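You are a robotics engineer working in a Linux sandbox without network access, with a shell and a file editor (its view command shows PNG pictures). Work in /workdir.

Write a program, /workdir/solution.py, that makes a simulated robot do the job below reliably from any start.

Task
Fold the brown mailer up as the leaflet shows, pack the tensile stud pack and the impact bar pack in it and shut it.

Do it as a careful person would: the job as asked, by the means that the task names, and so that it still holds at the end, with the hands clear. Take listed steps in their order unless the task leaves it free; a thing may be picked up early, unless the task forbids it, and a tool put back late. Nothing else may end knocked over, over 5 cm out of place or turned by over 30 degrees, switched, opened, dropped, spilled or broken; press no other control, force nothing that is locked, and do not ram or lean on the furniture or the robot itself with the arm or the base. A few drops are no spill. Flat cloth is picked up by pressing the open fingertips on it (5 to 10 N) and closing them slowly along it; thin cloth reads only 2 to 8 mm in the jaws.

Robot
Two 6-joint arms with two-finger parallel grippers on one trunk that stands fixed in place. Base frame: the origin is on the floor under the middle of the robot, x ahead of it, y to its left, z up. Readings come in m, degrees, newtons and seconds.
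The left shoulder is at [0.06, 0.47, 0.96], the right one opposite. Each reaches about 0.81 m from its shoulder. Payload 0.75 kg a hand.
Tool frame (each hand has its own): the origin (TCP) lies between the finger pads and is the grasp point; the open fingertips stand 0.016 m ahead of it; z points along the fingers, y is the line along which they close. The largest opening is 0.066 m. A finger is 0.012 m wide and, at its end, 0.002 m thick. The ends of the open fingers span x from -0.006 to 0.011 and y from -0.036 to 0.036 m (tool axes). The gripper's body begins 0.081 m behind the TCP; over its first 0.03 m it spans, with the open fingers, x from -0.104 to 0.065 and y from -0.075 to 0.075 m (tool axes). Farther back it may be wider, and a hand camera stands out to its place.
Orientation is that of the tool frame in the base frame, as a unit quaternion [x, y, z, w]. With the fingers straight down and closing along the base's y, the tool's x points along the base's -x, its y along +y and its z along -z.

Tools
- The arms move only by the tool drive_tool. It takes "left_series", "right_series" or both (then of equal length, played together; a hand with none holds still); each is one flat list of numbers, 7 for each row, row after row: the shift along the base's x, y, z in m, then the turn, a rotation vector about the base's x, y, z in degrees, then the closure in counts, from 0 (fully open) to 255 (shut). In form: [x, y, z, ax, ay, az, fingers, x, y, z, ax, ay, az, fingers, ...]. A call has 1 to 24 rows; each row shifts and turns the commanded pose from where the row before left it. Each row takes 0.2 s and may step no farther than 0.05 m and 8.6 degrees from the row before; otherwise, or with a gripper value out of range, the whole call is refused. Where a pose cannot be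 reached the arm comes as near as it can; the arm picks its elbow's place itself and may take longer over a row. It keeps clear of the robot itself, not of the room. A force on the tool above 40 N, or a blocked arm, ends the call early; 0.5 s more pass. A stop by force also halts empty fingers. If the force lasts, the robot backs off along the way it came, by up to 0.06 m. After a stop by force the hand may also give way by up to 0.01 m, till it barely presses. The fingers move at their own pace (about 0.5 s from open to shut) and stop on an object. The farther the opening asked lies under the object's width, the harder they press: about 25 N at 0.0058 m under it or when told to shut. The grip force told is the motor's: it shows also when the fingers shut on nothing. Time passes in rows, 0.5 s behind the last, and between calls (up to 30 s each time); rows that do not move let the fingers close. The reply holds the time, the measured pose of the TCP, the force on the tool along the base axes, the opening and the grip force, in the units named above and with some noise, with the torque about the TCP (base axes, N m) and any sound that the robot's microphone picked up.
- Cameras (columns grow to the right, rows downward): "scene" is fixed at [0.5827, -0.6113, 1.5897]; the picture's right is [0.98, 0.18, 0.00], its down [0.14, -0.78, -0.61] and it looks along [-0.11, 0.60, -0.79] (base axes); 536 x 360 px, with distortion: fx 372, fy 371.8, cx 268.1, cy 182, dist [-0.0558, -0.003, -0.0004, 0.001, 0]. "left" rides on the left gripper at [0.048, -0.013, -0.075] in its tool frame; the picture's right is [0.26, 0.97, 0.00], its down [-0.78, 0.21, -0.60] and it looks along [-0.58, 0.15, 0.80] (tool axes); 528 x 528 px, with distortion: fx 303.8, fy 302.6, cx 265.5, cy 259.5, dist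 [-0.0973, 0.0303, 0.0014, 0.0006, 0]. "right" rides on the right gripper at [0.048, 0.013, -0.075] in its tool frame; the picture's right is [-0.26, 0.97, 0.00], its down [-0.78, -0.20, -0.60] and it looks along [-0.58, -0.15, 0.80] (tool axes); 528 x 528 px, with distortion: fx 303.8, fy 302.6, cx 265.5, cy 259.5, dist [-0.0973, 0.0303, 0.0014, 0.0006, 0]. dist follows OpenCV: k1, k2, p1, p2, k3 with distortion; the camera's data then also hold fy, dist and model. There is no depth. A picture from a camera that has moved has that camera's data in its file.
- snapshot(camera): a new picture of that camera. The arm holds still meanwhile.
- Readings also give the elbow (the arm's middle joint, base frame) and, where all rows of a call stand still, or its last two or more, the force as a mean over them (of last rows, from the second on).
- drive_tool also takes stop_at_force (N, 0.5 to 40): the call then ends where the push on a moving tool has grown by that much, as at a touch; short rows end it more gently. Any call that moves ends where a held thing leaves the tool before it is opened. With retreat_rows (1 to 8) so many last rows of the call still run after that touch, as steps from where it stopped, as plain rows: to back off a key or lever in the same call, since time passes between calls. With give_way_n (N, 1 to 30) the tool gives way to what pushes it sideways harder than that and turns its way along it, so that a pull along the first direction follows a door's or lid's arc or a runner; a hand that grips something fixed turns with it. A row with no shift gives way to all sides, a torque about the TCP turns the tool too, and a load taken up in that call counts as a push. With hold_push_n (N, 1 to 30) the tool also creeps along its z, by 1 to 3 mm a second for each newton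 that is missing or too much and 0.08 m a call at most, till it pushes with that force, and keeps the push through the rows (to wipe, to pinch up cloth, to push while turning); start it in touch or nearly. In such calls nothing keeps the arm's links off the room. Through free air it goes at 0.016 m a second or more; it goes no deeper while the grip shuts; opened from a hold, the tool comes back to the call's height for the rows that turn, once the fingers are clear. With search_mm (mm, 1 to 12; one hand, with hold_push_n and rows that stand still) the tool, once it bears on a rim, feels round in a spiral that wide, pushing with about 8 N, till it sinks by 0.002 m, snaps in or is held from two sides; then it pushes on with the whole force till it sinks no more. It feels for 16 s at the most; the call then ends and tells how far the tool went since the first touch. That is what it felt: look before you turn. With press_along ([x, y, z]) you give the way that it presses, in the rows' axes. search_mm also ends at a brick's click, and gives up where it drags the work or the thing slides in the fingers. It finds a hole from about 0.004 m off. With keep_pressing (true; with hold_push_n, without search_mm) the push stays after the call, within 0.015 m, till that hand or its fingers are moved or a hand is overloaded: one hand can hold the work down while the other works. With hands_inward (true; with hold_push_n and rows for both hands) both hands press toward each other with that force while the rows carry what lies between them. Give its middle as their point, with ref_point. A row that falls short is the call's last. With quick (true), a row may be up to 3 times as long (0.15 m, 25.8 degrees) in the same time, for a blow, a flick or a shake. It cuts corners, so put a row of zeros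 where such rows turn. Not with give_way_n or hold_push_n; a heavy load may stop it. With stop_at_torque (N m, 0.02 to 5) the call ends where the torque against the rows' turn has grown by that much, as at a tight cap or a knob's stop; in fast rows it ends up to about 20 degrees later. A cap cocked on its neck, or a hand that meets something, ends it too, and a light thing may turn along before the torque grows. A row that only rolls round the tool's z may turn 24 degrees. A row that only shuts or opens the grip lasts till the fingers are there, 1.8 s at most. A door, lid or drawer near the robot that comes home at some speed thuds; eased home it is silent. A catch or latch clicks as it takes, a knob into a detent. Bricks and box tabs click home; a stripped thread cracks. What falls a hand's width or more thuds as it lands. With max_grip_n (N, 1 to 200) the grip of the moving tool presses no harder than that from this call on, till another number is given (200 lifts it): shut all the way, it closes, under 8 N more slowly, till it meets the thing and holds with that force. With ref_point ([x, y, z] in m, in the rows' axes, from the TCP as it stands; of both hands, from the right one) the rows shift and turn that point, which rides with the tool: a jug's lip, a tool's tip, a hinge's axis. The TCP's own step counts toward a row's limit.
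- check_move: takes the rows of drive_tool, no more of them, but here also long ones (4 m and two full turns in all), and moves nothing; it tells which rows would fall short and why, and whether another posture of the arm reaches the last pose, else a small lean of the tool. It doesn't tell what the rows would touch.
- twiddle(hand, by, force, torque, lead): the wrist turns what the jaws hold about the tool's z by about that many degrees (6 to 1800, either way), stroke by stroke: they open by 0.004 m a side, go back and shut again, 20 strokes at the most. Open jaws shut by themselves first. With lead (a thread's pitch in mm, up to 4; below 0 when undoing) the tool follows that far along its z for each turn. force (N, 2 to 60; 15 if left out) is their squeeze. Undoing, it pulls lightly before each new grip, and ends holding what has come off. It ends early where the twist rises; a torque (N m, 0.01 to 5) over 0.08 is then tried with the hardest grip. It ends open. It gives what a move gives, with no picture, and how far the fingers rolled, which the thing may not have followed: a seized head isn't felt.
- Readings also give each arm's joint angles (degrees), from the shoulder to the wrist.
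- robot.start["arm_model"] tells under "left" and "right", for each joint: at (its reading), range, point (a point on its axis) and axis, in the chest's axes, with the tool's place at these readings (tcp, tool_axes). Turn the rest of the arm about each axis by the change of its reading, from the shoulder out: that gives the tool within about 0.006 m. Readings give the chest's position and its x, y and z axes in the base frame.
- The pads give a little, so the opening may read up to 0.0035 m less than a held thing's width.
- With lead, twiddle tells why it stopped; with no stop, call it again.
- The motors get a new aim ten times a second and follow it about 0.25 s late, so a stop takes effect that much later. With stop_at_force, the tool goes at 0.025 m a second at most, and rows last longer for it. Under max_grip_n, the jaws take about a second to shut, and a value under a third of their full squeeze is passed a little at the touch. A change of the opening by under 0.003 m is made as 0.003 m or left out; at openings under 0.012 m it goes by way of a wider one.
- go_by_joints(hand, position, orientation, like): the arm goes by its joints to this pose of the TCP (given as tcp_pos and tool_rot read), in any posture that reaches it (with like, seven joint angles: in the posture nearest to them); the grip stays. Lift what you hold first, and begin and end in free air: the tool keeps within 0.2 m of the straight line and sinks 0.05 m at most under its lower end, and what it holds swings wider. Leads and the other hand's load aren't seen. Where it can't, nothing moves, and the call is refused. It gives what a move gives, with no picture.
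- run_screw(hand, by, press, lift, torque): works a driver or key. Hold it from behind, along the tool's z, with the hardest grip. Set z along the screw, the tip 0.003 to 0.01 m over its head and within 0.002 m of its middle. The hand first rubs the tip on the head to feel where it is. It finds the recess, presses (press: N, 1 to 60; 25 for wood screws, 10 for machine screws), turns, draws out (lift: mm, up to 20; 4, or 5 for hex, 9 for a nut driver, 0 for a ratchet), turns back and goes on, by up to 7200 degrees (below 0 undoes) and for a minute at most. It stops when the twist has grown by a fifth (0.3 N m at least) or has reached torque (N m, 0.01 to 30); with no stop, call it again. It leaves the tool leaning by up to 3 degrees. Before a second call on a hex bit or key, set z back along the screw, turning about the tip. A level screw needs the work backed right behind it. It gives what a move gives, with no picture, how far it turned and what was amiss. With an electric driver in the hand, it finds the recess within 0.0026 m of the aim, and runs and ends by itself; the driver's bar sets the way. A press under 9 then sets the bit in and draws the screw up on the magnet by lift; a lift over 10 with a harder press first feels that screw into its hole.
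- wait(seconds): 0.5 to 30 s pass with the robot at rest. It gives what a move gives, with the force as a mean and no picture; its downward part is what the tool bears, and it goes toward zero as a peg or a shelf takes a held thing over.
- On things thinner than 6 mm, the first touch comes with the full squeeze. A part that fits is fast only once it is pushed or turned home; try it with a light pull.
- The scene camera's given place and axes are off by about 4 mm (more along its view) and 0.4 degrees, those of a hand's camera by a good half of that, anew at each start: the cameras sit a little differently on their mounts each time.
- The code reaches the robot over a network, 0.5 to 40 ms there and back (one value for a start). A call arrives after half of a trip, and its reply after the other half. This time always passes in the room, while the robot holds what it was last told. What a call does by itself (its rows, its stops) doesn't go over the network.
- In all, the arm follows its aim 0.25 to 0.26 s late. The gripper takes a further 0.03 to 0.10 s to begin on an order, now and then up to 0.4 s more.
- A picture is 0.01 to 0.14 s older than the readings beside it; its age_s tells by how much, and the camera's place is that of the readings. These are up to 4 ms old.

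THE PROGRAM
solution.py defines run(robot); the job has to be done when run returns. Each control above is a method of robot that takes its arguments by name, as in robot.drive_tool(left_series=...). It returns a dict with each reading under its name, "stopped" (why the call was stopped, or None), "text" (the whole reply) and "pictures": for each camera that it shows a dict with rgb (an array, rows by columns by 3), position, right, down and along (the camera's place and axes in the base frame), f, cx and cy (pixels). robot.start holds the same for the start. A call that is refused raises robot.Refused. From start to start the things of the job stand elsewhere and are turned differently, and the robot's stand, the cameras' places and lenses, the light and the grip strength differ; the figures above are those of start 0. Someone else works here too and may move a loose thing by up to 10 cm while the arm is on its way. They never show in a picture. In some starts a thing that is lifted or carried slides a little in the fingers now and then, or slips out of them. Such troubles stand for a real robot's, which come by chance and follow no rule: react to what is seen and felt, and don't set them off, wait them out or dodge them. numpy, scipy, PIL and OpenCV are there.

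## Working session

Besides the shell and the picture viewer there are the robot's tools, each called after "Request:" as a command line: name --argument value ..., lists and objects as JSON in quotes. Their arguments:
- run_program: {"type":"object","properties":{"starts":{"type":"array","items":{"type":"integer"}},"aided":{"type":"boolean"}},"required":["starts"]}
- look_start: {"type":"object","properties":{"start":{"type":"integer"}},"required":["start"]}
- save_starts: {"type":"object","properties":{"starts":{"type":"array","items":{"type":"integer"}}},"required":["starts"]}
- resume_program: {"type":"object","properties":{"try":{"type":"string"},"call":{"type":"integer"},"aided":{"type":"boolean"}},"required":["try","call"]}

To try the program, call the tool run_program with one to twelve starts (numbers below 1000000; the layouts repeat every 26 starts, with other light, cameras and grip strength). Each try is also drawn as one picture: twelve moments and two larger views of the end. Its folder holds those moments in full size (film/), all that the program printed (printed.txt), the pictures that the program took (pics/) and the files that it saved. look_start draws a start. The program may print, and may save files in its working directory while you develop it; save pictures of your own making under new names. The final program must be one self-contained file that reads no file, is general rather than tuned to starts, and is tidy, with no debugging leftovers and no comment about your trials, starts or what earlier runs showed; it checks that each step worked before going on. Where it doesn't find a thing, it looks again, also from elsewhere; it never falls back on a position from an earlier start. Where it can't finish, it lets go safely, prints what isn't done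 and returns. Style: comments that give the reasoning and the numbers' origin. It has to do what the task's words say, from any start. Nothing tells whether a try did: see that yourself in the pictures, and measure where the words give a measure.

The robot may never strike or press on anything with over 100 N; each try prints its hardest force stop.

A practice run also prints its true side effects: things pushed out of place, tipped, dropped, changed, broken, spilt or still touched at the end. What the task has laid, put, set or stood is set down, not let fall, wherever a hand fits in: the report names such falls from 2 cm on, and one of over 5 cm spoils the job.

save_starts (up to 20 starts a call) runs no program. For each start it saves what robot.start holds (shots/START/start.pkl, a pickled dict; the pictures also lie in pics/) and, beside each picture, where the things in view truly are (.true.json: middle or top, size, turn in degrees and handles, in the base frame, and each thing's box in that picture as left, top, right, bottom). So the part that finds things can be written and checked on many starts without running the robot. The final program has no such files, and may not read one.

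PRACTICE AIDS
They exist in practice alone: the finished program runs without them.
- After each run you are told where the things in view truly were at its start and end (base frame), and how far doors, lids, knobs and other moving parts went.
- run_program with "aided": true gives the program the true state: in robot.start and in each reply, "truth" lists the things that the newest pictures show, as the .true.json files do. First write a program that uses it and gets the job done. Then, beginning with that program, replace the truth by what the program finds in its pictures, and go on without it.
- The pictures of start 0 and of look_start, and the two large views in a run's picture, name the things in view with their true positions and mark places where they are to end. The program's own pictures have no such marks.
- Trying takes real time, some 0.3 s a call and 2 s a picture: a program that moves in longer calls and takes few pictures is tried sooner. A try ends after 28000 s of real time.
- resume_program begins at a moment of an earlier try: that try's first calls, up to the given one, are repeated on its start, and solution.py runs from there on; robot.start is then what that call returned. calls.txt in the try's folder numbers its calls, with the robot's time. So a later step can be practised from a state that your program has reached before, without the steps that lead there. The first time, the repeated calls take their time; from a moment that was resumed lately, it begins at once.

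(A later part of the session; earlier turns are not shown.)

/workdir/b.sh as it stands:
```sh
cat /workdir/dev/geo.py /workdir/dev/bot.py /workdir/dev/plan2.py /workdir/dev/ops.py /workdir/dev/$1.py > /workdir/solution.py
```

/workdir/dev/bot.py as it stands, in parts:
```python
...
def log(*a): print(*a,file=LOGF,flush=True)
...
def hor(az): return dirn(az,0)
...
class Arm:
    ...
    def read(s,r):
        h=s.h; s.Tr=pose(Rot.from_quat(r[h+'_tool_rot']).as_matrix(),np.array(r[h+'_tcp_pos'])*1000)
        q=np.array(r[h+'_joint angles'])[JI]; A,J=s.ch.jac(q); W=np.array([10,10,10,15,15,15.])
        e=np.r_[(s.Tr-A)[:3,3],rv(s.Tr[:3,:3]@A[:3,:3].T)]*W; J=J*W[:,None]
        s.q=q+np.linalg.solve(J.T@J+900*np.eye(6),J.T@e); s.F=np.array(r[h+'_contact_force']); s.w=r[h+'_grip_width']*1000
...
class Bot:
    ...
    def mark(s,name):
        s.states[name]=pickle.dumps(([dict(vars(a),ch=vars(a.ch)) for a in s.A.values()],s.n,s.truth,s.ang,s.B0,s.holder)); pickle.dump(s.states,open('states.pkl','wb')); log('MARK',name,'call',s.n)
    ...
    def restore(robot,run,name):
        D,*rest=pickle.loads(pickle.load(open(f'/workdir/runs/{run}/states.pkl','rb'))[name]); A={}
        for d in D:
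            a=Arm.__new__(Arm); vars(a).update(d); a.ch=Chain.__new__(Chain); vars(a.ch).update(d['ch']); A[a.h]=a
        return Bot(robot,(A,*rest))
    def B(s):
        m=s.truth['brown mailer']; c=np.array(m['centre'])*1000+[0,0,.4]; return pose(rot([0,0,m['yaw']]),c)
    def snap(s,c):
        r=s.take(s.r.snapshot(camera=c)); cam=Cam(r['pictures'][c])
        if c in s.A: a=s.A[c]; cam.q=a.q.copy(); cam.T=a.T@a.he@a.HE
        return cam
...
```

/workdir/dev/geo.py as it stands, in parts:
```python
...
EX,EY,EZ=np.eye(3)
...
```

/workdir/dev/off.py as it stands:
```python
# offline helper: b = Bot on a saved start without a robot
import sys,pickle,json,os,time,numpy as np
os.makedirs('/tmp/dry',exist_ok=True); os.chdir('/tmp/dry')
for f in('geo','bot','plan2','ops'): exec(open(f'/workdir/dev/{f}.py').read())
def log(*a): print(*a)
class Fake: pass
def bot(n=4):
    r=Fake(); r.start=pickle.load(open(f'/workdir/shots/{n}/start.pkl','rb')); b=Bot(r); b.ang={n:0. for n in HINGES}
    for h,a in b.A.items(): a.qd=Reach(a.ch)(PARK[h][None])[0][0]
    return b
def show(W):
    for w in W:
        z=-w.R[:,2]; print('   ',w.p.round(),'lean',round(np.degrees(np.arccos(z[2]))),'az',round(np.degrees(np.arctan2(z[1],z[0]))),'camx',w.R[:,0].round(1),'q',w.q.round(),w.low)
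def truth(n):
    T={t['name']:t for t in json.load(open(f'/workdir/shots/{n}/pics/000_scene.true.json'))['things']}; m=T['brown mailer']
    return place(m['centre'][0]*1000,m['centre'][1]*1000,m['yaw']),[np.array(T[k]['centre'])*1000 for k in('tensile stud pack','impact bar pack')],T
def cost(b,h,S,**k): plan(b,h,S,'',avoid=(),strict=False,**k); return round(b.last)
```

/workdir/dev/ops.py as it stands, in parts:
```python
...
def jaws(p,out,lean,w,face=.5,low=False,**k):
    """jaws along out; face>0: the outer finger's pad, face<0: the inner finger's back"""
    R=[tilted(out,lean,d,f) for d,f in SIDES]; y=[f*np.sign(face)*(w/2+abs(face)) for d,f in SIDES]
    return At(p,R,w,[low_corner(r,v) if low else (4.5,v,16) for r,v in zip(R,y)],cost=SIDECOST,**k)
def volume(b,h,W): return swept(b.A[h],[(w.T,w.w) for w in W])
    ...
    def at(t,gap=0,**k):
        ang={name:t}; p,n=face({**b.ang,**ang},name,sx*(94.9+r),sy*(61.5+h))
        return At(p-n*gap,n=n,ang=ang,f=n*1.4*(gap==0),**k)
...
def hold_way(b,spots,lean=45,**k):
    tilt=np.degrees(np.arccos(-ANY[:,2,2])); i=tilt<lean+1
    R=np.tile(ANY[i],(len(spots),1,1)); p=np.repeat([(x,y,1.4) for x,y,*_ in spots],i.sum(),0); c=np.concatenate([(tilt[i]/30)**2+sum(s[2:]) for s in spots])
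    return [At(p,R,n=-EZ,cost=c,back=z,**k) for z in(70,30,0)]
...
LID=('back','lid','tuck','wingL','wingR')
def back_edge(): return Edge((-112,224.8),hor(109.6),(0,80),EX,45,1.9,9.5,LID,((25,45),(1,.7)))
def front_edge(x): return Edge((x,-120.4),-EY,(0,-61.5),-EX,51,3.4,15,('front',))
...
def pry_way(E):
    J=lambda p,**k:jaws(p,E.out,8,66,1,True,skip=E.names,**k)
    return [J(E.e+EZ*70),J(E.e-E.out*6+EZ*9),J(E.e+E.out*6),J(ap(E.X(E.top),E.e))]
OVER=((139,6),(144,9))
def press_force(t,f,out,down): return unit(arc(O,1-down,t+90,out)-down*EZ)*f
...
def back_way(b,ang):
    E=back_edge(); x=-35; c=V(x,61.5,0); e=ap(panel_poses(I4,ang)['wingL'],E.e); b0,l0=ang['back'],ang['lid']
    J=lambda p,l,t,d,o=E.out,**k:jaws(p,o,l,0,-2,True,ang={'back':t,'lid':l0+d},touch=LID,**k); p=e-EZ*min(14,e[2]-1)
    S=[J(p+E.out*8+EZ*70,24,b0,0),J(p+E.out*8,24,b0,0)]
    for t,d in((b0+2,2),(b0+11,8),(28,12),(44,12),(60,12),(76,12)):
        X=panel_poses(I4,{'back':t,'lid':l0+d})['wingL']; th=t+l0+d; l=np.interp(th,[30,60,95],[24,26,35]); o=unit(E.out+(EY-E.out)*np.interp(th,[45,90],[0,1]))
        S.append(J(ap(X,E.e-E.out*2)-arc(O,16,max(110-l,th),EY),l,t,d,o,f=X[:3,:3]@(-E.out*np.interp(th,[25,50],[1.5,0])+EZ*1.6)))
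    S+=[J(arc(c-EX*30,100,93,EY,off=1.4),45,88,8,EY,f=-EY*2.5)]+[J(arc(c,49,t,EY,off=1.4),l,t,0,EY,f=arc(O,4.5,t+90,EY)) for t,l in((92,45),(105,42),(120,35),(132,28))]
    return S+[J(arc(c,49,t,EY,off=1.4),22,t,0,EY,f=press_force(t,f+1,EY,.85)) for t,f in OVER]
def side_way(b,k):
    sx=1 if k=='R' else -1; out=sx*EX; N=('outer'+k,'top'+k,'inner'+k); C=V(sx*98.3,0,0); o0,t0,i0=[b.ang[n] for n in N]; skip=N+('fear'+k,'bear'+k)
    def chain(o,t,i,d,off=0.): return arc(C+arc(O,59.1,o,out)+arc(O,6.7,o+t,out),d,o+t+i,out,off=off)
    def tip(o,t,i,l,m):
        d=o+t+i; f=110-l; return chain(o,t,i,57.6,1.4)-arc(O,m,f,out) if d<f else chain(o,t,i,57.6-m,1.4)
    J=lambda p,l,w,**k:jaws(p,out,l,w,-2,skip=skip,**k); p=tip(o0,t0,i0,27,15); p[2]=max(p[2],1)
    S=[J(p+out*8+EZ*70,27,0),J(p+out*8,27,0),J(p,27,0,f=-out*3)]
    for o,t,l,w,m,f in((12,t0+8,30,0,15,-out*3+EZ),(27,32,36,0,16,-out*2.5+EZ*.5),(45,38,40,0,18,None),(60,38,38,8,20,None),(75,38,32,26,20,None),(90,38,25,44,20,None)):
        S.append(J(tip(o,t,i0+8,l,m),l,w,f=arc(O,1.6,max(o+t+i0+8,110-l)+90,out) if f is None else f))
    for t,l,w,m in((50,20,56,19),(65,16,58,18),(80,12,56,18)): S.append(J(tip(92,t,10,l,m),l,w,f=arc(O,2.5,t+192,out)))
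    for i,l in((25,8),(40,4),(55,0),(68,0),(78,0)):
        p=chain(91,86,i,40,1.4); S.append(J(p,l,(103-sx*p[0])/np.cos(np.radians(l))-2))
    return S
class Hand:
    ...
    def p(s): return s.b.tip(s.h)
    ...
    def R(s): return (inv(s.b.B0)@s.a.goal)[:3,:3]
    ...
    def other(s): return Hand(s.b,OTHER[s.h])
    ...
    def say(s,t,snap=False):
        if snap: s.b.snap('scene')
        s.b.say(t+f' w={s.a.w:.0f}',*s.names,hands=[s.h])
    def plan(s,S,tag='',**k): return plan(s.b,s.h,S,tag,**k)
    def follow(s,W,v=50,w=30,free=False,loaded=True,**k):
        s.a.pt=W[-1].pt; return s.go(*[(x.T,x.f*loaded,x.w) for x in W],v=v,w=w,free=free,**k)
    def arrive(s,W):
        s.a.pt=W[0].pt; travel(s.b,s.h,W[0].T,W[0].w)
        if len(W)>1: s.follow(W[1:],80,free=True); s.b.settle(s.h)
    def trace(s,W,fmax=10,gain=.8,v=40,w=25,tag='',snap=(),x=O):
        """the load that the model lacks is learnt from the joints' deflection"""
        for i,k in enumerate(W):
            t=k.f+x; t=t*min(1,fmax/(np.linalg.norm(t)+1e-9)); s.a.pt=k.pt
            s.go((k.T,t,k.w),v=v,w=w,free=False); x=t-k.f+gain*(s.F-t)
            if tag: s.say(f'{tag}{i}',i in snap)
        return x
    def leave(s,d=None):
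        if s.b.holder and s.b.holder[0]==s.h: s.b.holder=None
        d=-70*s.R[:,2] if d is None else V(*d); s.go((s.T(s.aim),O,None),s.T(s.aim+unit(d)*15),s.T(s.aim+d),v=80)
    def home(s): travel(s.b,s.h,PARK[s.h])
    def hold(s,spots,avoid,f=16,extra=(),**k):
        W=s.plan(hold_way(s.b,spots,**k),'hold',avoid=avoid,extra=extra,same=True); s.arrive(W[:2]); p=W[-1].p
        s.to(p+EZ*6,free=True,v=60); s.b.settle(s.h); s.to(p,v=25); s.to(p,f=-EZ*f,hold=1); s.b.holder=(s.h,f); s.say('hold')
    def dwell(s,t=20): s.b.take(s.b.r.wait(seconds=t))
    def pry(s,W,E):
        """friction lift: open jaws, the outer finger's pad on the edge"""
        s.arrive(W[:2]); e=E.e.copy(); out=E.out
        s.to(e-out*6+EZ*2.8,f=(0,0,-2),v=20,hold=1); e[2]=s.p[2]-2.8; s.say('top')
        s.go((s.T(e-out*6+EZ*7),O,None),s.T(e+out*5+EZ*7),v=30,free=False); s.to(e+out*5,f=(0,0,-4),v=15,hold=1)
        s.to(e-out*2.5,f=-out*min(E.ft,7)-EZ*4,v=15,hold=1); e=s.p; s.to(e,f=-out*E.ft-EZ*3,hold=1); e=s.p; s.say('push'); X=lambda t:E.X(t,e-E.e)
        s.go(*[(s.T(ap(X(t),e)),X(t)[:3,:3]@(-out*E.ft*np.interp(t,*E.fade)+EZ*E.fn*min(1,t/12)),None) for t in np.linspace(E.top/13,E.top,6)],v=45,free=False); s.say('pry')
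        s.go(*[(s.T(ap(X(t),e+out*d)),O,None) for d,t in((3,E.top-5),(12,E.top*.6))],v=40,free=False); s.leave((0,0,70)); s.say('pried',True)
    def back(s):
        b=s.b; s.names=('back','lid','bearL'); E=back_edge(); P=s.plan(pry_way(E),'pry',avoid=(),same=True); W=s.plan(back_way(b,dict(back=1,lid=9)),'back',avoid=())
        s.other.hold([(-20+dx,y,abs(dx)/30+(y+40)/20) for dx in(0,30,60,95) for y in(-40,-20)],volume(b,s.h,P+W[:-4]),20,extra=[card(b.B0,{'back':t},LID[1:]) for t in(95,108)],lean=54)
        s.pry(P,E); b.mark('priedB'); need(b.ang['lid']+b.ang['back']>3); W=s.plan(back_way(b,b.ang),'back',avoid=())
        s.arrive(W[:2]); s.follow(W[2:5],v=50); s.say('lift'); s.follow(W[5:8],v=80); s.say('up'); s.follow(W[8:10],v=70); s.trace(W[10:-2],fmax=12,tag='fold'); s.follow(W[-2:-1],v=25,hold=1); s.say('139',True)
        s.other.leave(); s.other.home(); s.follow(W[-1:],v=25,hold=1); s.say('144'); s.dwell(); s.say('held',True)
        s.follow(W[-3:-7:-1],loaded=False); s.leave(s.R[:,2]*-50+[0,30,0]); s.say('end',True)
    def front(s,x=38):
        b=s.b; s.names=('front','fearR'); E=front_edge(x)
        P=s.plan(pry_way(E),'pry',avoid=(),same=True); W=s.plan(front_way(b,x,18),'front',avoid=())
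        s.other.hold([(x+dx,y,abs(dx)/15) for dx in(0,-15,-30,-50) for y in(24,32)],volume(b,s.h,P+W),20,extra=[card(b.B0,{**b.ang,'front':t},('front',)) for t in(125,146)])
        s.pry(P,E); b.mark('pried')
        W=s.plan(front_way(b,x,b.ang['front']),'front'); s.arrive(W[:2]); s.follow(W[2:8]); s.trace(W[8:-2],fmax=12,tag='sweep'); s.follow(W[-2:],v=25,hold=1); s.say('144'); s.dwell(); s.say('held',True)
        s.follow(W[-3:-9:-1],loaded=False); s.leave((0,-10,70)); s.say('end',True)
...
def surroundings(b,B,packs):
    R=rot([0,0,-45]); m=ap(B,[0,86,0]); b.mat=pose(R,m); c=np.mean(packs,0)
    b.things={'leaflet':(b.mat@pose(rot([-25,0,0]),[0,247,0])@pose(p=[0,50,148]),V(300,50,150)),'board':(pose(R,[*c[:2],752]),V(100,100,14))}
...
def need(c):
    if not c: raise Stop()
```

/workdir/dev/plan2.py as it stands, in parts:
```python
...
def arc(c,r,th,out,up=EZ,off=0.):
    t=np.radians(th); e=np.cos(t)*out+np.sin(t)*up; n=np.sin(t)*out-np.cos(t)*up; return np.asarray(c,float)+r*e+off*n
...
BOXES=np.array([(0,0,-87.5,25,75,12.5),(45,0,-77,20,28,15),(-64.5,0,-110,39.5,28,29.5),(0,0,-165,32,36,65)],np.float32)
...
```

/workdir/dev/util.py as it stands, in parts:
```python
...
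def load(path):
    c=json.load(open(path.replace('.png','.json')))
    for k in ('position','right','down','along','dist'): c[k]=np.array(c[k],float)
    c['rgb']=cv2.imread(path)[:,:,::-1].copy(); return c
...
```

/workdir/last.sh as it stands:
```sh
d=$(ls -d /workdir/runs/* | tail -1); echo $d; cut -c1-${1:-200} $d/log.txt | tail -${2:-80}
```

View /workdir/view/m.png

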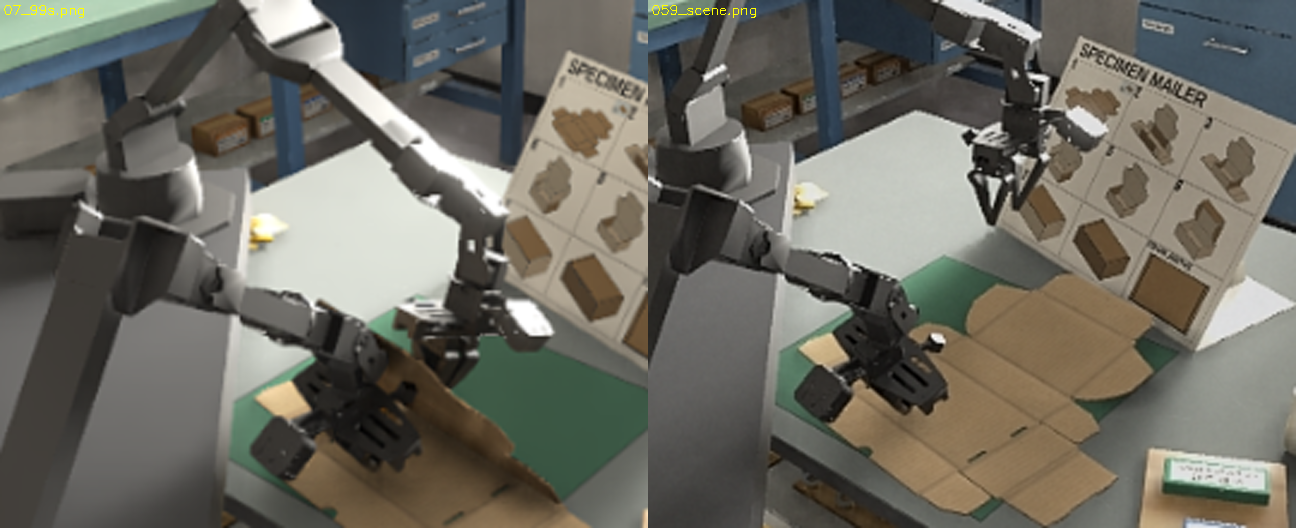

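View /workdir/view/c.png

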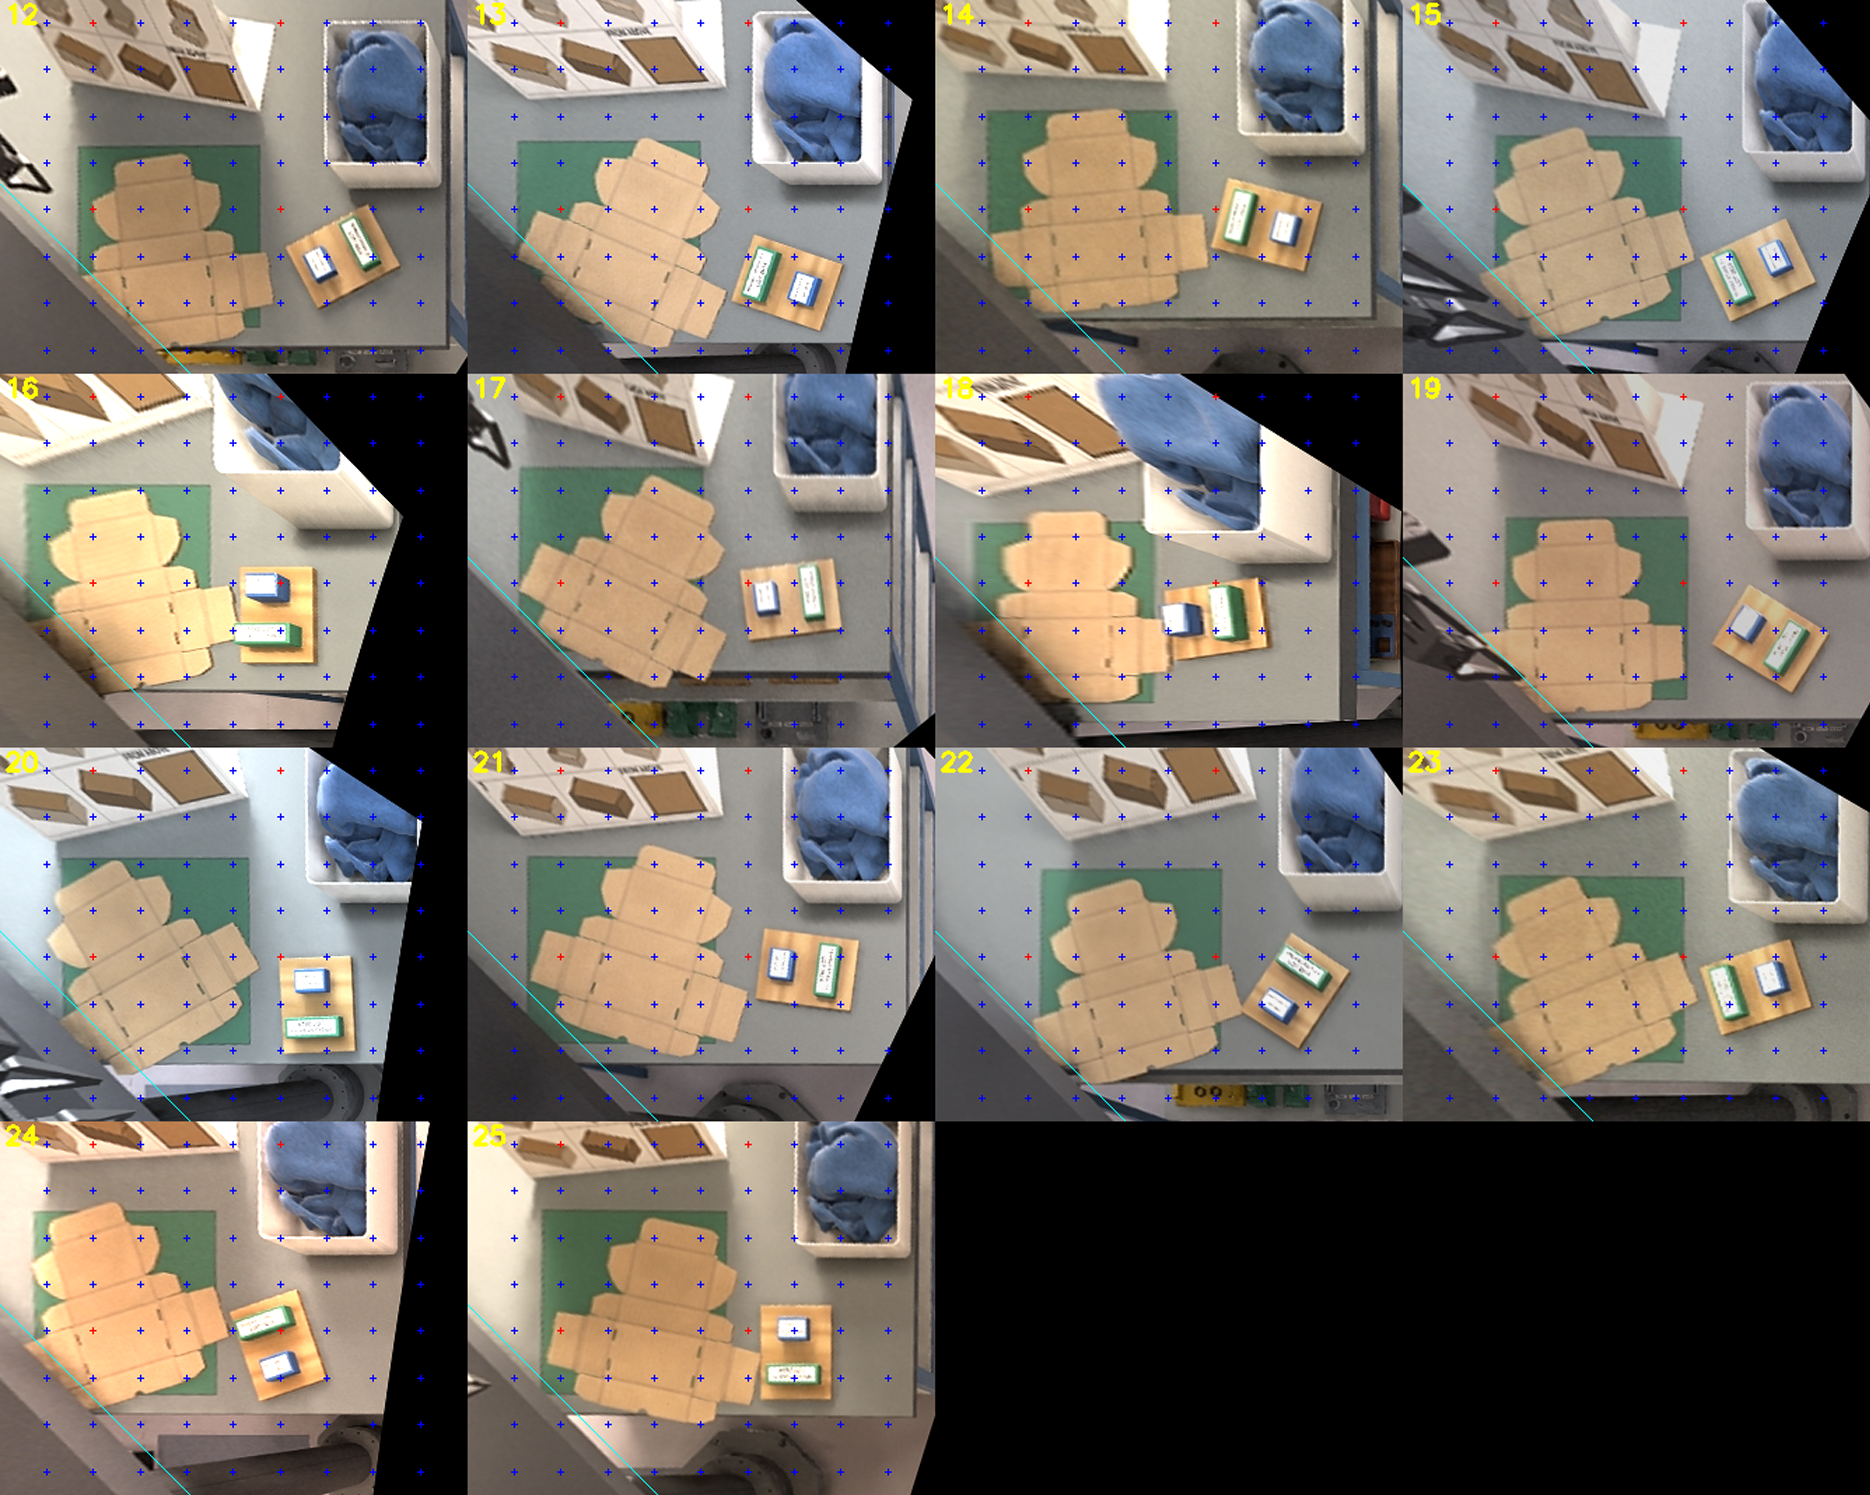

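```bash
cd /workdir; cat dev/maps2.py dev/util.py; python3 - <<'P'
import json,numpy as np
for n in range(26):
    T={t['name']:t for t in json.load(open(f'/workdir/shots/{n}/pics/000_scene.true.json'))['things']}; m=T['brown mailer']; c=np.array(m['centre'][:2])*1000; a=np.radians(m['yaw']); mc=c+86*np.array([-np.sin(a),np.cos(a)])
    uv=lambda p:np.array([p[0]-p[1],p[0]+p[1]])/2**.5
    P=[np.array(T[k]['centre'][:2])*1000 for k in('tensile stud pack','impact bar pack')]
    print(n,c.round(),m['yaw'],'mat',uv(mc).round(),'packs-mat',(uv(np.mean(P,0))-uv(mc)).round(),T['tensile stud pack']['yaw'],[p.round().tolist() for p in P],[k for k in T if 'mailer' not in k and 'pack' not in k])
P
```

```text
import sys; sys.path.insert(0,'/workdir/dev'); sys.path.insert(0,'/workdir')
from util import *; from mont import mont
ims=[]; s=0.003; k=.70711
for i in range(26):
    c=load(f'shots/{i}/pics/000_scene.png')
    us=np.arange(-.2,.8,s); vs=np.arange(.85,.05,-s)
    U,V=np.meshgrid(us,vs); uv=proj(c,np.stack([k*(U+V),k*(V-U),0*U+0.74],-1)).astype(np.float32)
    im=cv2.remap(c['rgb'][:,:,::-1],uv[...,0],uv[...,1],cv2.INTER_CUBIC)
    im=np.clip(im*(130/im.mean()),0,255).astype(np.uint8)
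    P=lambda u,v:(int((u+.2)/s),int((.85-v)/s)); W=lambda x,y:P(k*(x-y),k*(x+y))
    for u in np.arange(-.1,.8,.1):
        for v in np.arange(.1,.85,.1): cv2.drawMarker(im,P(u,v),(255,0,0) if (round(u*10)%4 or round(v*10)%4) else (0,0,255),0,4)
    cv2.line(im,W(.18,.6),W(.18,-.5),(255,255,0))
    cv2.putText(im,str(i),(3,16),0,.6,(0,255,255),2); ims.append(im)
cv2.imwrite('view/b.png',mont(ims[:12],4,1.4)); cv2.imwrite('view/c.png',mont(ims[12:],4,1.4))
import cv2, numpy as np, json
def load(path):
    c=json.load(open(path.replace('.png','.json')))
    for k in ('position','right','down','along','dist'): c[k]=np.array(c[k],float)
    c['rgb']=cv2.imread(path)[:,:,::-1].copy(); return c
def proj(c,P):
    Q=(P-c['position'])@np.array([c['right'],c['down'],c['along']]).T
    x=Q[...,0]/Q[...,2]; y=Q[...,1]/Q[...,2]; r=x*x+y*y; k1,k2,p1,p2,k3=c['dist']
    s=1+k1*r+k2*r*r+k3*r**3
    return np.stack([c['f']*(x*s+2*p1*x*y+p2*(r+2*x*x))+c['cx'],c['fy']*(y*s+p1*(r+2*y*y)+2*p2*x*y)+c['cy']],-1)
0 [348. 115.] -66.0 mat [196. 408.] packs-mat [384. -92.] 173.0 [[628.0, -234.0], [639.0, -139.0]] []
1 [301. 149.] -55.0 mat [122. 403.] packs-mat [351. -82.] 150.0 [[538.0, -149.0], [586.0, -66.0]] []
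2 [339. 100.] -67.0 mat [201. 390.] packs-mat [306. -89.] 138.0 [[540.0, -181.0], [604.0, -110.0]] []
3 [346. 182.] -46.0 mat [117. 459.] packs-mat [ 317. -105.] 135.0 [[524.0, -91.0], [591.0, -23.0]] []
4 [371.  27.] -53.0 mat [255. 367.] packs-mat [330. -56.] -17.0 [[647.0, -148.0], [620.0, -240.0]] []
5 [304. 164.] -47.0 mat [102. 417.] packs-mat [351. -66.] -97.0 [[616.0, -78.0], [521.0, -67.0]] []
6 [348.  91.] -61.0 mat [205. 393.] packs-mat [293.  -8.] -123.0 [[665.0, -106.0], [584.0, -54.0]] []
7 [298. 138.] -23.0 mat [ 81. 388.] packs-mat [396. -39.] -166.0 [[596.0, -137.0], [573.0, -44.0]] ['dispatch board']
8 [317.  75.] -27.0 mat [145. 359.] packs-mat [448. -59.] 89.0 [[583.0, -206.0], [679.0, -208.0]] []
9 [370.  32.] -33.0 mat [221. 368.] packs-mat [407. -59.] -24.0 [[682.0, -182.0], [644.0, -270.0]] []
10 [340.  20.] -8.0 mat [175. 323.] packs-mat [399.   5.] 65.0 [[594.0, -153.0], [681.0, -193.0]] []
11 [355. 146.] -78.0 mat [195. 426.] packs-mat [302. -69.] -69.0 [[649.0, -82.0], [559.0, -116.0]] []
12 [276.  62.] -38.0 mat [141. 324.] packs-mat [390. -14.] -107.0 [[641.0, -170.0], [549.0, -141.0]] []
13 [283.  95.] -68.0 mat [167. 346.] packs-mat [324. -98.] 26.0 [[502.0, -128.0], [544.0, -214.0]] []
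14 [352.  89.] -40.0 mat [178. 398.] packs-mat [359. -35.] 30.0 [[612.0, -82.0], [661.0, -165.0]] []
15 [338.  52.] -27.0 mat [176. 358.] packs-mat [391. -89.] 70.0 [[546.0, -194.0], [636.0, -227.0]] ['dispatch board']
16 [270. 146.] -34.0 mat [ 71. 379.] packs-mat [332. -52.] 135.0 [[482.0, -89.0], [550.0, -20.0]] []
17 [334. 153.] -71.0 mat [166. 422.] packs-mat [324. -53.] -127.0 [[645.0, -115.0], [569.0, -56.0]] []
18 [246. 156.] -45.0 mat [ 64. 370.] packs-mat [336. -30.] -127.0 [[561.0, -71.0], [484.0, -13.0]] []
19 [299.  62.] -43.0 mat [165. 341.] packs-mat [417. -53.] -167.0 [[626.0, -254.0], [604.0, -160.0]] []
20 [328. 115.] -16.0 mat [109. 388.] packs-mat [386. -94.] 137.0 [[526.0, -177.0], [591.0, -106.0]] ['dispatch board']
21 [369. 101.] -62.0 mat [215. 415.] packs-mat [329. -47.] -142.0 [[674.0, -163.0], [615.0, -87.0]] []
22 [355.  45.] -29.0 mat [195. 366.] packs-mat [368. -29.] -78.0 [[683.0, -151.0], [589.0, -170.0]] []
23 [328.  38.] -22.0 mat [171. 338.] packs-mat [388. -16.] 63.0 [[580.0, -146.0], [666.0, -189.0]] []
24 [301. 231.] -28.0 mat [ 24. 458.] packs-mat [363. -92.] -26.0 [[555.0, 28.0], [512.0, -58.0]] []
25 [380. 102.] -56.0 mat [213. 425.] packs-mat [289. -70.] 135.0 [[572.0, -138.0], [640.0, -70.0]] []
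```

```bash
cd /workdir
python3 - <<'P'
s=open('dev/ops.py').read()
s=s.replace("hor(109.6),(0,80),EX,45,1.9,9.5,LID,((25,45),(1,.7)))","hor(109.6),(0,66),EX,39,1.8,6.2,LID,((28,39),(1,.9)))")
a=s.index("    S+=[J(arc(c-EX*30,100,93"); z=s.index("def side_way")
s=s[:a]+'''    S+=[J(arc(c-EX*30,100,93,EY,off=1.4),45,88,8,EY,f=-EY*2.5)]+[J(arc(c,49,t,EY,off=1.4),l,t,d-l0,EY,f=arc(O,f,t+90,EY)) for t,l,d,f in((92,45,0,4.5),(105,45,0,5),(120,44,-5,6.5),(132,42,-22,9))]
    S+=[J(arc(c,49,t,EY,off=1.4),42,t,104-t-l0,EY,f=press_force(t,f+3,EY,.5)) for t,f in OVER]
    return S+[jaws(c+p,EY,l,0,-2,True,skip=LID) for p,l in(((0,-25,45),42),((0,5,52),45),((-20,30,110),40),((-60,30,190),30))]
HULL=np.array([(c[0]+x*c[3],c[1]+y*c[4],c[2]+z*c[5]) for c in BOXES for x in(-1,1) for y in(-1,1) for z in(-1,1)])
def lid_stop(at):
    """how well the hand stops the lid while the back wall goes over"""
    P=HULL@np.swapaxes(at.R,1,2)+at.T[:,None,:3,3]-arc((0,61.5,0),59.1,144,EY); d=np.hypot(P[...,1],P[...,2])
    a=np.where((abs(P[...,0])<80)&(d<165),np.degrees(np.arctan2(P[...,2],P[...,1])),150); i=a.argmin(1); k=np.arange(len(i))
    return ((a[k,i]-104)/7)**2+(np.maximum(100-d[k,i],0)/10)**2
'''+s[z:]
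s=s.replace("def hold(s,spots,avoid,f=16,extra=(),**k):\n        W=s.plan(hold_way(s.b,spots,**k),","def hold(s,spots,avoid,f=16,extra=(),cost=None,**k):\n        S=hold_way(s.b,spots,**k)\n        if cost: S[-1].cost=S[-1].cost+cost(S[-1])\n        W=s.plan(S,")
a=s.index("    def back(s):"); z=s.index("    def front(s")
s=s[:a]+'''    def back(s):
        b=s.b; s.names=('back','lid','bearL'); E=back_edge(); P=s.plan(pry_way(E),'pry',avoid=(),same=True); W=s.plan(back_way(b,dict(back=7,lid=1)),'back',avoid=())
        s.other.hold([(-20+dx,y,abs(dx)/30+(y+40)/25) for dx in(0,30,60) for y in(-48,-32,-16)],volume(b,s.h,P+W[:-4]),20,cost=lid_stop,lean=54)
        s.pry(P,E); b.mark('priedB'); need(b.ang['lid']+b.ang['back']>3); W=s.plan(back_way(b,b.ang),'back')
        s.arrive(W[:2]); s.follow(W[2:5],v=50); s.say('lift'); s.follow(W[5:8],v=80); s.say('up'); s.follow(W[8:10],v=70); s.trace(W[10:-4],fmax=16,tag='fold'); s.dwell(); s.say('held',True)
        s.follow(W[-4:-2],v=60); s.follow(W[-2:],v=100,free=True); s.say('end',True); s.other.leave()
'''+s[z:]
open('dev/ops.py','w').write(s)
P
cat > /tmp/t.py <<'P'
exec(open('/workdir/dev/off.py').read())
b=bot()
for n in range(26):
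    b.B0,P,_=truth(n); surroundings(b,b.B0,P); Pw=plan(b,'left',pry_way(back_edge()),'',avoid=(),strict=False,same=True);  W=plan(b,'left',back_way(b,dict(back=7,lid=1)),'',avoid=(),strict=False); c=(round(b.last),b.low)
    S=hold_way(b,[(-20+dx,y,abs(dx)/30+(y+40)/25) for dx in(0,30,60) for y in(-48,-32,-16)],lean=54); ls=lid_stop(S[-1]); S[-1].cost+=ls
    H=plan(b,'right',S,'',avoid=volume(b,'left',Pw+W[:-4]),same=True,strict=False)
    print(n,c,round(b.last),b.low,H[-1].p.round(),ls[H[-1].i].round(1))
P
python3 /tmp/t.py
```

```text
0 (147, {'things': -14, 'body': 11}) 3 {'plate': 15} [-20. -48.   3.] 0.6
1 (23, {'things': 3, 'body': 11}) 5 {} [ 10. -48.   3.] 0.2
2 (149, {'things': -14, 'body': 11}) 5 {} [-20. -48.   2.] 2.0
3 (13, {'body': 11}) 8 {'limit': 6} [ 10. -48.   4.] 0.2
4 (19, {'things': 8, 'body': 11}) 1 {} [-20. -48.   3.] 0.4
5 (13, {'body': 11}) 6 {} [ 10. -48.   4.] 1.2
6 (136, {'things': -8, 'body': 11}) 3 {'plate': 15} [-20. -48.   3.] 1.1
7 (14, {'body': 11}) 3 {} [-20. -48.   3.] 1.2
8 (14, {'body': 11}) 1 {} [-20. -48.   3.] 0.4
9 (13, {'body': 11}) 1 {} [-20. -48.   3.] 0.4
10 (26, {'body': 11}) 1 {} [-20. -48.   3.] 0.4
11 (269, {'limit': 6, 'things': -20, 'body': 11}) 5 {} [ 10. -48.   3.] 0.2
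12 (13, {'body': 11}) 5 {} [ 10. -48.   3.] 0.2
13 (152, {'things': -14, 'body': 11}) 19 {'plate': 3} [ 10. -48.   2.] 8.3
14 (13, {'body': 11}) 1 {} [-20. -48.   3.] 0.4
15 (13, {'body': 11}) 1 {} [-20. -48.   3.] 0.4
16 (13, {'body': 11}) 5 {} [ 10. -48.   3.] 0.2
17 (159, {'limit': 6, 'things': -15, 'body': 11}) 5 {} [ 10. -48.   3.] 0.2
18 (13, {'body': 11}) 9 {} [ 40. -48.   4.] 1.0
19 (13, {'body': 11}) 7 {} [-20. -48.   3.] 2.8
20 (15, {'body': 11}) 1 {} [-20. -48.   3.] 0.4
21 (138, {'things': -9, 'body': 11}) 1 {} [-20. -48.   3.] 1.1
22 (13, {'body': 11}) 1 {} [-20. -48.   3.] 0.4
23 (15, {'body': 11}) 1 {} [-20. -48.   3.] 0.4
24 (13, {'body': 11}) 16 {'limit': 4} [ 10. -48.   3.] 4.3
25 (24, {'things': 2, 'body': 11}) 1 {} [-20. -48.   3.] 0.5
```

```bash
cd /workdir; cat > /tmp/t.py <<'P'
exec(open('/workdir/dev/off.py').read())
b=bot()
for n in (11,0):
    b.B0,P,_=truth(n); surroundings(b,b.B0,P); W=plan(b,'left',back_way(b,dict(back=7,lid=1)),'',avoid=(),strict=False); show(W)
P
python3 /tmp/t.py; sh b.sh e30
```

```text
    [-115.  231.   76.] lean 26 az 131 camx [-0.9 -0.4 -0.1] q [ 10.  54.  50.  22.  88. -50.] {'things': 10}
    [-115.  231.    6.] lean 26 az 131 camx [-0.9 -0.4 -0.1] q [ 10.  61.  51.  23.  81. -53.] {'limit': 6, 'things': -20}
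    [-111.  219.   13.] lean 26 az 131 camx [-0.9 -0.4 -0.1] q [ 11.  57.  57.  23.  79. -53.] {'things': -6}
    [-111.  208.   48.] lean 26 az 131 camx [-0.9 -0.4 -0.1] q [ 11.  52.  61.  23.  80. -52.] {}
    [-111.  190.   78.] lean 26 az 130 camx [-0.9 -0.4 -0.1] q [ 12.  46.  66.  24.  81. -51.] {}
    [-111.  159.  110.] lean 27 az 124 camx [-0.9 -0.3 -0.1] q [ 13.  39.  72.  23.  84. -54.] {}
    [-111.  120.  133.] lean 31 az 115 camx [-1.  -0.2 -0.1] q [ 15.  35.  77.  24.  88. -58.] {}
    [-111.   79.  144.] lean 35 az 106 camx [-1.  -0.1 -0.1] q [ 18.  32.  82.  24.  92. -62.] {}
    [-65.  58. 100.] lean 45 az 90 camx [-1.  0.  0.] q [ 24.  48.  66.  25. 103. -56.] {}
    [-35.  61.  49.] lean 45 az 90 camx [-1.  0.  0.] q [ 27.  58.  57.  27. 102. -55.] {'body': 11}
    [-35.  50.  48.] lean 45 az 90 camx [-1.  0.  0.] q [ 27.  56.  61.  27. 100. -55.] {}
    [-35.  38.  43.] lean 44 az 90 camx [-1.  0.  0.] q [ 28.  54.  66.  27.  96. -56.] {}
    [-35.  30.  37.] lean 42 az 90 camx [-1.  0.  0.] q [ 29.  52.  70.  26.  92. -56.] {}
    [-35.  25.  33.] lean 42 az 90 camx [-1.  0.  0.] q [ 30.  52.  71.  26.  91. -56.] {}
    [-35.  23.  30.] lean 42 az 90 camx [-1.  0.  0.] q [ 30.  52.  72.  26.  90. -56.] {}
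    [-35.  36.  45.] lean 42 az 90 camx [-1.  0.  0.] q [ 29.  52.  68.  26.  94. -56.] {}
    [-35.  66.  52.] lean 46 az 103 camx [-1.  -0.1 -0.1] q [ 24.  55.  63.  33.  95. -57.] {}
    [-55.  92. 110.] lean 41 az 104 camx [-1.  -0.1 -0.1] q [ 21.  47.  63.  29.  99. -56.] {}
    [-95.  92. 190.] lean 31 az 108 camx [-1.  -0.1 -0.1] q [ 20.  31.  73.  23.  97. -57.] {}
    [-115.  231.   76.] lean 24 az 110 camx [-0.9 -0.3  0. ] q [ 11.  45.  68.  19.  82. -41.] {}
    [-115.  231.    6.] lean 24 az 110 camx [-0.9 -0.3  0. ] q [ 11.  52.  69.  20.  75. -44.] {'things': -14}
    [-111.  219.   13.] lean 24 az 110 camx [-0.9 -0.3  0. ] q [ 12.  50.  72.  20.  73. -43.] {'things': 1}
    [-111.  208.   48.] lean 26 az 131 camx [-0.9 -0.4 -0.1] q [ 11.  40.  83.  27.  66. -47.] {}
    [-111.  190.   78.] lean 26 az 130 camx [-0.9 -0.4 -0.1] q [ 12.  35.  87.  28.  68. -46.] {}
    [-111.  159.  110.] lean 27 az 124 camx [-0.9 -0.3 -0.1] q [ 14.  30.  90.  27.  72. -47.] {}
    [-111.  120.  133.] lean 31 az 115 camx [-1.  -0.2 -0.1] q [ 17.  26.  92.  28.  77. -50.] {}
    [-111.   79.  144.] lean 35 az 106 camx [-1.  -0.1 -0.1] q [ 20.  24.  95.  30.  81. -53.] {}
    [-65.  58. 100.] lean 45 az 90 camx [-1.  0.  0.] q [ 25.  42.  78.  32.  93. -49.] {}
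    [-35.  61.  49.] lean 45 az 90 camx [-1.  0.  0.] q [ 27.  52.  69.  33.  91. -48.] {'body': 11}
    [-35.  50.  48.] lean 45 az 90 camx [-1.  0.  0.] q [ 28.  51.  72.  34.  89. -49.] {}
    [-35.  38.  43.] lean 44 az 90 camx [-1.  0.  0.] q [ 29.  50.  75.  34.  86. -49.] {}
    [-35.  30.  37.] lean 42 az 90 camx [-1.  0.  0.] q [ 30.  48.  78.  33.  83. -49.] {}
    [-35.  25.  33.] lean 42 az 90 camx [-1.  0.  0.] q [ 31.  48.  79.  33.  82. -49.] {}
    [-35.  23.  30.] lean 42 az 90 camx [-1.  0.  0.] q [ 31.  49.  79.  34.  81. -49.] {}
    [-35.  36.  45.] lean 42 az 90 camx [-1.  0.  0.] q [ 30.  48.  77.  33.  84. -48.] {}
    [-35.  66.  52.] lean 45 az 90 camx [-1.  0.  0.] q [ 26.  52.  68.  33.  92. -48.] {}
    [-55.  92. 110.] lean 40 az 90 camx [-1.  0.  0.] q [ 24.  44.  70.  29.  95. -47.] {}
    [-95.  92. 190.] lean 30 az 90 camx [-1.  0.  0.] q [ 24.  27.  80.  22.  95. -45.] {}
```

Request:
resume_program --try "018_start4" --call 23 --aided true

```text
start 4: the program ran to its end; ended at 152 s after 55 calls; force stops 0; side effects: none; picture: runs/054_start4/film.png
truly, at the start (base frame, m): brown mailer middle [0.371, 0.027, 0.741], turned -53.0 degrees; tensile stud pack middle [0.647, -0.148, 0.756], turned -17.0 degrees; brown mailer inside top [0.375, 0.029, 0.743], turned -53.0 degrees; impact bar pack middle [0.62, -0.24, 0.756], turned -17.0 degrees; brown mailer left outer wall middle [0.294, 0.129, 0.741], turned to 0.0 degrees (shut 90.0, open 0.0); brown mailer left wall top middle [0.274, 0.155, 0.741], turned to 0.0 degrees (shut 90.0, open 0.0); brown mailer left front ear middle [0.226, 0.07, 0.741], turned to -0.0 degrees (shut 90.0, open 0.0); brown mailer left inner wall middle [0.255, 0.181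, 0.741], turned to 0.0 degrees (shut 90.0, open 0.0); brown mailer left back ear middle [0.369, 0.179, 0.741], turned to 0.0 degrees (shut 90.0, open 0.0); brown mailer front wall middle [0.299, -0.028, 0.741], turned to 0.0 degrees (shut 90.0, open 0.0); brown mailer back wall middle [0.444, 0.082, 0.741], turned to -0.0 degrees (shut 90.0, open 0.0); brown mailer left lid wing middle [0.451, 0.223, 0.741], turned to 0.0 degrees (shut 90.0, open 0.0); brown mailer lid middle [0.515, 0.136, 0.741], turned to -0.0 degrees (shut 90.0, open 0.0); brown mailer right outer wall middle [0.449, -0.075, 0.741], turned to 0.0 degrees (shut 90.0, open 0.0); brown mailer right front ear middle [0.374, -0.125, 0.741], turned to -0.0 degrees (shut 90.0, open 0.0); brown mailer right back ear middle [0.517, -0.016, 0.741], turned to 0.0 degrees (shut 90.0, open 0.0)
truly, at the end (base frame, m): brown mailer middle [0.363, 0.047, 0.742], turned -78.0 degrees; tensile stud pack middle [0.647, -0.148, 0.756], turned -17.0 degrees; brown mailer inside top [0.367, 0.047, 0.743], turned -78.0 degrees; impact bar pack middle [0.62, -0.24, 0.756], turned -17.0 degrees; brown mailer left outer wall middle [0.335, 0.172, 0.742], turned to -0.0 degrees (shut 90.0, open 0.0); brown mailer left back ear middle [0.405, 0.181, 0.769], turned to -0.9 degrees (shut 90.0, open 0.0); brown mailer right outer wall middle [0.39, -0.079, 0.741], turned to 0.0 degrees (shut 90.0, open 0.0); brown mailer left wall top middle [0.328, 0.204, 0.742], turned to 0.1 degrees (shut 90.0, open 0.0); brown mailer right wall top middle [0.397, -0.111, 0.742], turned to 0.1 degrees (shut 90.0, open 0.0); brown mailer left inner wall middle [0.321, 0.235, 0.742], turned to -0.0 degrees (shut 90.0, open 0.0); brown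 mailer left lid wing middle [0.441, 0.175, 0.853], turned to 1.4 degrees (shut 90.0, open 0.0); brown mailer right inner wall middle [0.404, -0.142, 0.742], turned to 0.0 degrees (shut 90.0, open 0.0); brown mailer right front ear middle [0.301, -0.092, 0.742], turned to 0.0 degrees (shut 90.0, open 0.0); brown mailer right back ear middle [0.457, -0.058, 0.769], turned to -0.9 degrees (shut 90.0, open 0.0); brown mailer left front ear middle [0.249, 0.147, 0.742], turned to 0.0 degrees (shut 90.0, open 0.0); brown mailer right lid wing middle [0.488, -0.037, 0.853], turned to -0.0 degrees (shut 90.0, open 0.0)
truly, parts that move: brown mailer left outer wall turns from 90 (shut) to 0 (open) degrees: 0 at the start, 0 to 0 on the way, -0 at the end; brown mailer left wall top turns from 90 (shut) to 0 (open) degrees: 0 at the start, 0 to 0.1 on the way, 0.1 at the end; brown mailer left front ear turns from 90 (shut) to 0 (open) degrees: -0 at the start, -0 to -0 on the way, 0 at the end; brown mailer left inner wall turns from 90 (shut) to 0 (open) degrees: 0 at the start, 0 to 0 on the way, -0 at the end; brown mailer left back ear turns from 90 (shut) to 0 (open) degrees: 0 at the start, -6.5 to 0 on the way, -0.9 at the end; brown mailer front wall turns from 90 (shut) to 0 (open) degrees: 0 at the start, 0 to 0.2 on the way, 0.2 at the end; brown mailer back wall turns from 90 (shut) to 0 (open) degrees: -0 at the start, -0 to 137.8 on the way, 74 at the end; brown mailer left lid wing turns from 90 (shut) to 0 (open) degrees: 0 at the start, 0 to 6.7 on the way, 1.4 at the end
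```

```bash
cd /workdir; sh last.sh 200 90
```

```text
/workdir/runs/054_start4
plan pry left 0 {}
plan back left 19 {'things': 8, 'body': 11}
plan hold right 1 {}
33 hold w=0 r tip [-20.7 -47.1   4.1] err [-0.7  0.9  1.2] P [ -0.5   1.2 -21.7] box [1. 1. 1.] -53.0 0
37 top w=66 l tip [-108.7  220.2    2.8] err [1.3 1.1 1.4] P [-0.7 -0.4 -2.5] box [1. 1. 1.] -53.0 0 back=-0.0 lid=-0.0 bearL=0.0
41 push w=66 l tip [-113.1  224.9    0.2] err [-0.7 -0.2  0.1] P [ 2.  -6.1 -1.8] box [0. 0. 1.] -53.0 0 back=0.0 lid=-0.0 bearL=0.0
42 pry w=66 l tip [-113.   189.3  100.2] err [ 0.1 -0.2  0. ] P [ 1.3 -5.6 -0.8] box [0. 0. 1.] -53.0 0 back=27.3 lid=14.1 bearL=0.0
45 pried w=66 l tip [-116.6  222.7  138.2] err [0.5 0.4 0.5] P [ 0.2  0.1 -1.2] box [ 0.  0. -0.] -53.0 0 back=5.4 lid=-1.5 bearL=0.0
MARK priedB call 45
plan back left 24 {'things': 5, 'body': 11}
49 lift w=0 l tip [-112.8  198.7   75.9] err [-1.5  5.3  1.5] P [ 1.6 -3.2 -3.5] box [0. 0. 1.] -53.0 0 back=24.7 lid=9.3 bearL=0.0
50 up w=0 l tip [-110.3   82.3  146.6] err [ 1.1 -0.2  3.2] P [-0.2 -2.  -2.3] box [0. 0. 1.] -53.0 0 back=74.3 lid=10.0 bearL=0.0
52 fold0 w=0 l tip [-33.9  43.6  50.4] err [ 1.1 -6.5  2.7] P [-1.4 -3.6 -2.7] box [0. 0. 1.] -53.0 0 back=108.6 lid=0.9 bearL=0.0
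53 fold1 w=0 l tip [-36.   34.1  42.6] err [-1.  -4.1 -0.5] P [-2.7 -3.8 -3.3] box [ 0.  0. -0.] -53.0 0 back=122.1 lid=0.0 bearL=0.0
54 fold2 w=0 l tip [-35.9  30.9  40.3] err [-0.9  1.2  3. ] P [-2.3 -5.3 -5.9] box [ 0.  0. -0.] -53.0 0 back=126.3 lid=-7.0 bearL=0.0
55 fold3 w=0 l tip [-36.2  31.2  36.5] err [-1.2  5.7  3.2] P [-0.6 -3.1 -9.3] box [ 0.  0. -0.] -53.0 0 back=129.2 lid=-11.8 bearL=0.0
56 fold4 w=0 l tip [-36.1  28.1  33.4] err [-1.1  5.4  3.5] P [  0.3  -4.8 -12.8] box [ 0.  0. -0.] -53.0 0 back=134.3 lid=-20.5 bearL=-0.3
58 held w=0 l tip [-36.1  26.3  31.4] err [-1.1  3.6  1.5] P [ -1.4  -4.2 -10.3] box [ 0.  0. -0.] -53.0 0 back=137.8 lid=-25.9 bearL=-6.5
61 end w=0 l tip [-96.2  90.8 190.5] err [-1.2 -0.7  0.5] P [-0.3 -0.3 -1.6] box [0. 0. 1.] -53.0 0 back=87.2 lid=-9.0 bearL=-0.9
MARK back call 62
plan shift left 2 {}
plan shift right 1 {}
76 shift l tip [-131.5   74.2    2.6] err [ 0.1 -0.7  0.3] P [  3.8   3.7 -11.6] r tip [ 89.8 -56.3   2.6] err [ 2.1  0.6 -0.1] P [-3.2 -3.2 -6.1] box [-21.   6.  -0.] -78.0 0
shifted [ 2.77 -2.3 ] 6.000000000000008
MARK moved call 78
plan pry right 4 {'plate': 10}
plan front right 14 {'plate': 3}
plan hold left 388 {'hands': 5, 'body': -15}
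STOPPED
```

```bash
cd /workdir; cat > dev/e34.py <<'P'
def main(robot):
    b=Bot.restore(robot,'054_start4','back'); b.B0=b.B(); L,R=Hand(b,'left'),Hand(b,'right'); b.things={}
    L.home(); R.home()
    for t in (0.5,5,10,20,30,30):
        L.dwell(t); b.snap('scene'); log(t,[b.ang[n] for n in('back','lid','tuck')],b.fresh[:3])
P
sh b.sh e34
```

```text
(no output)
```

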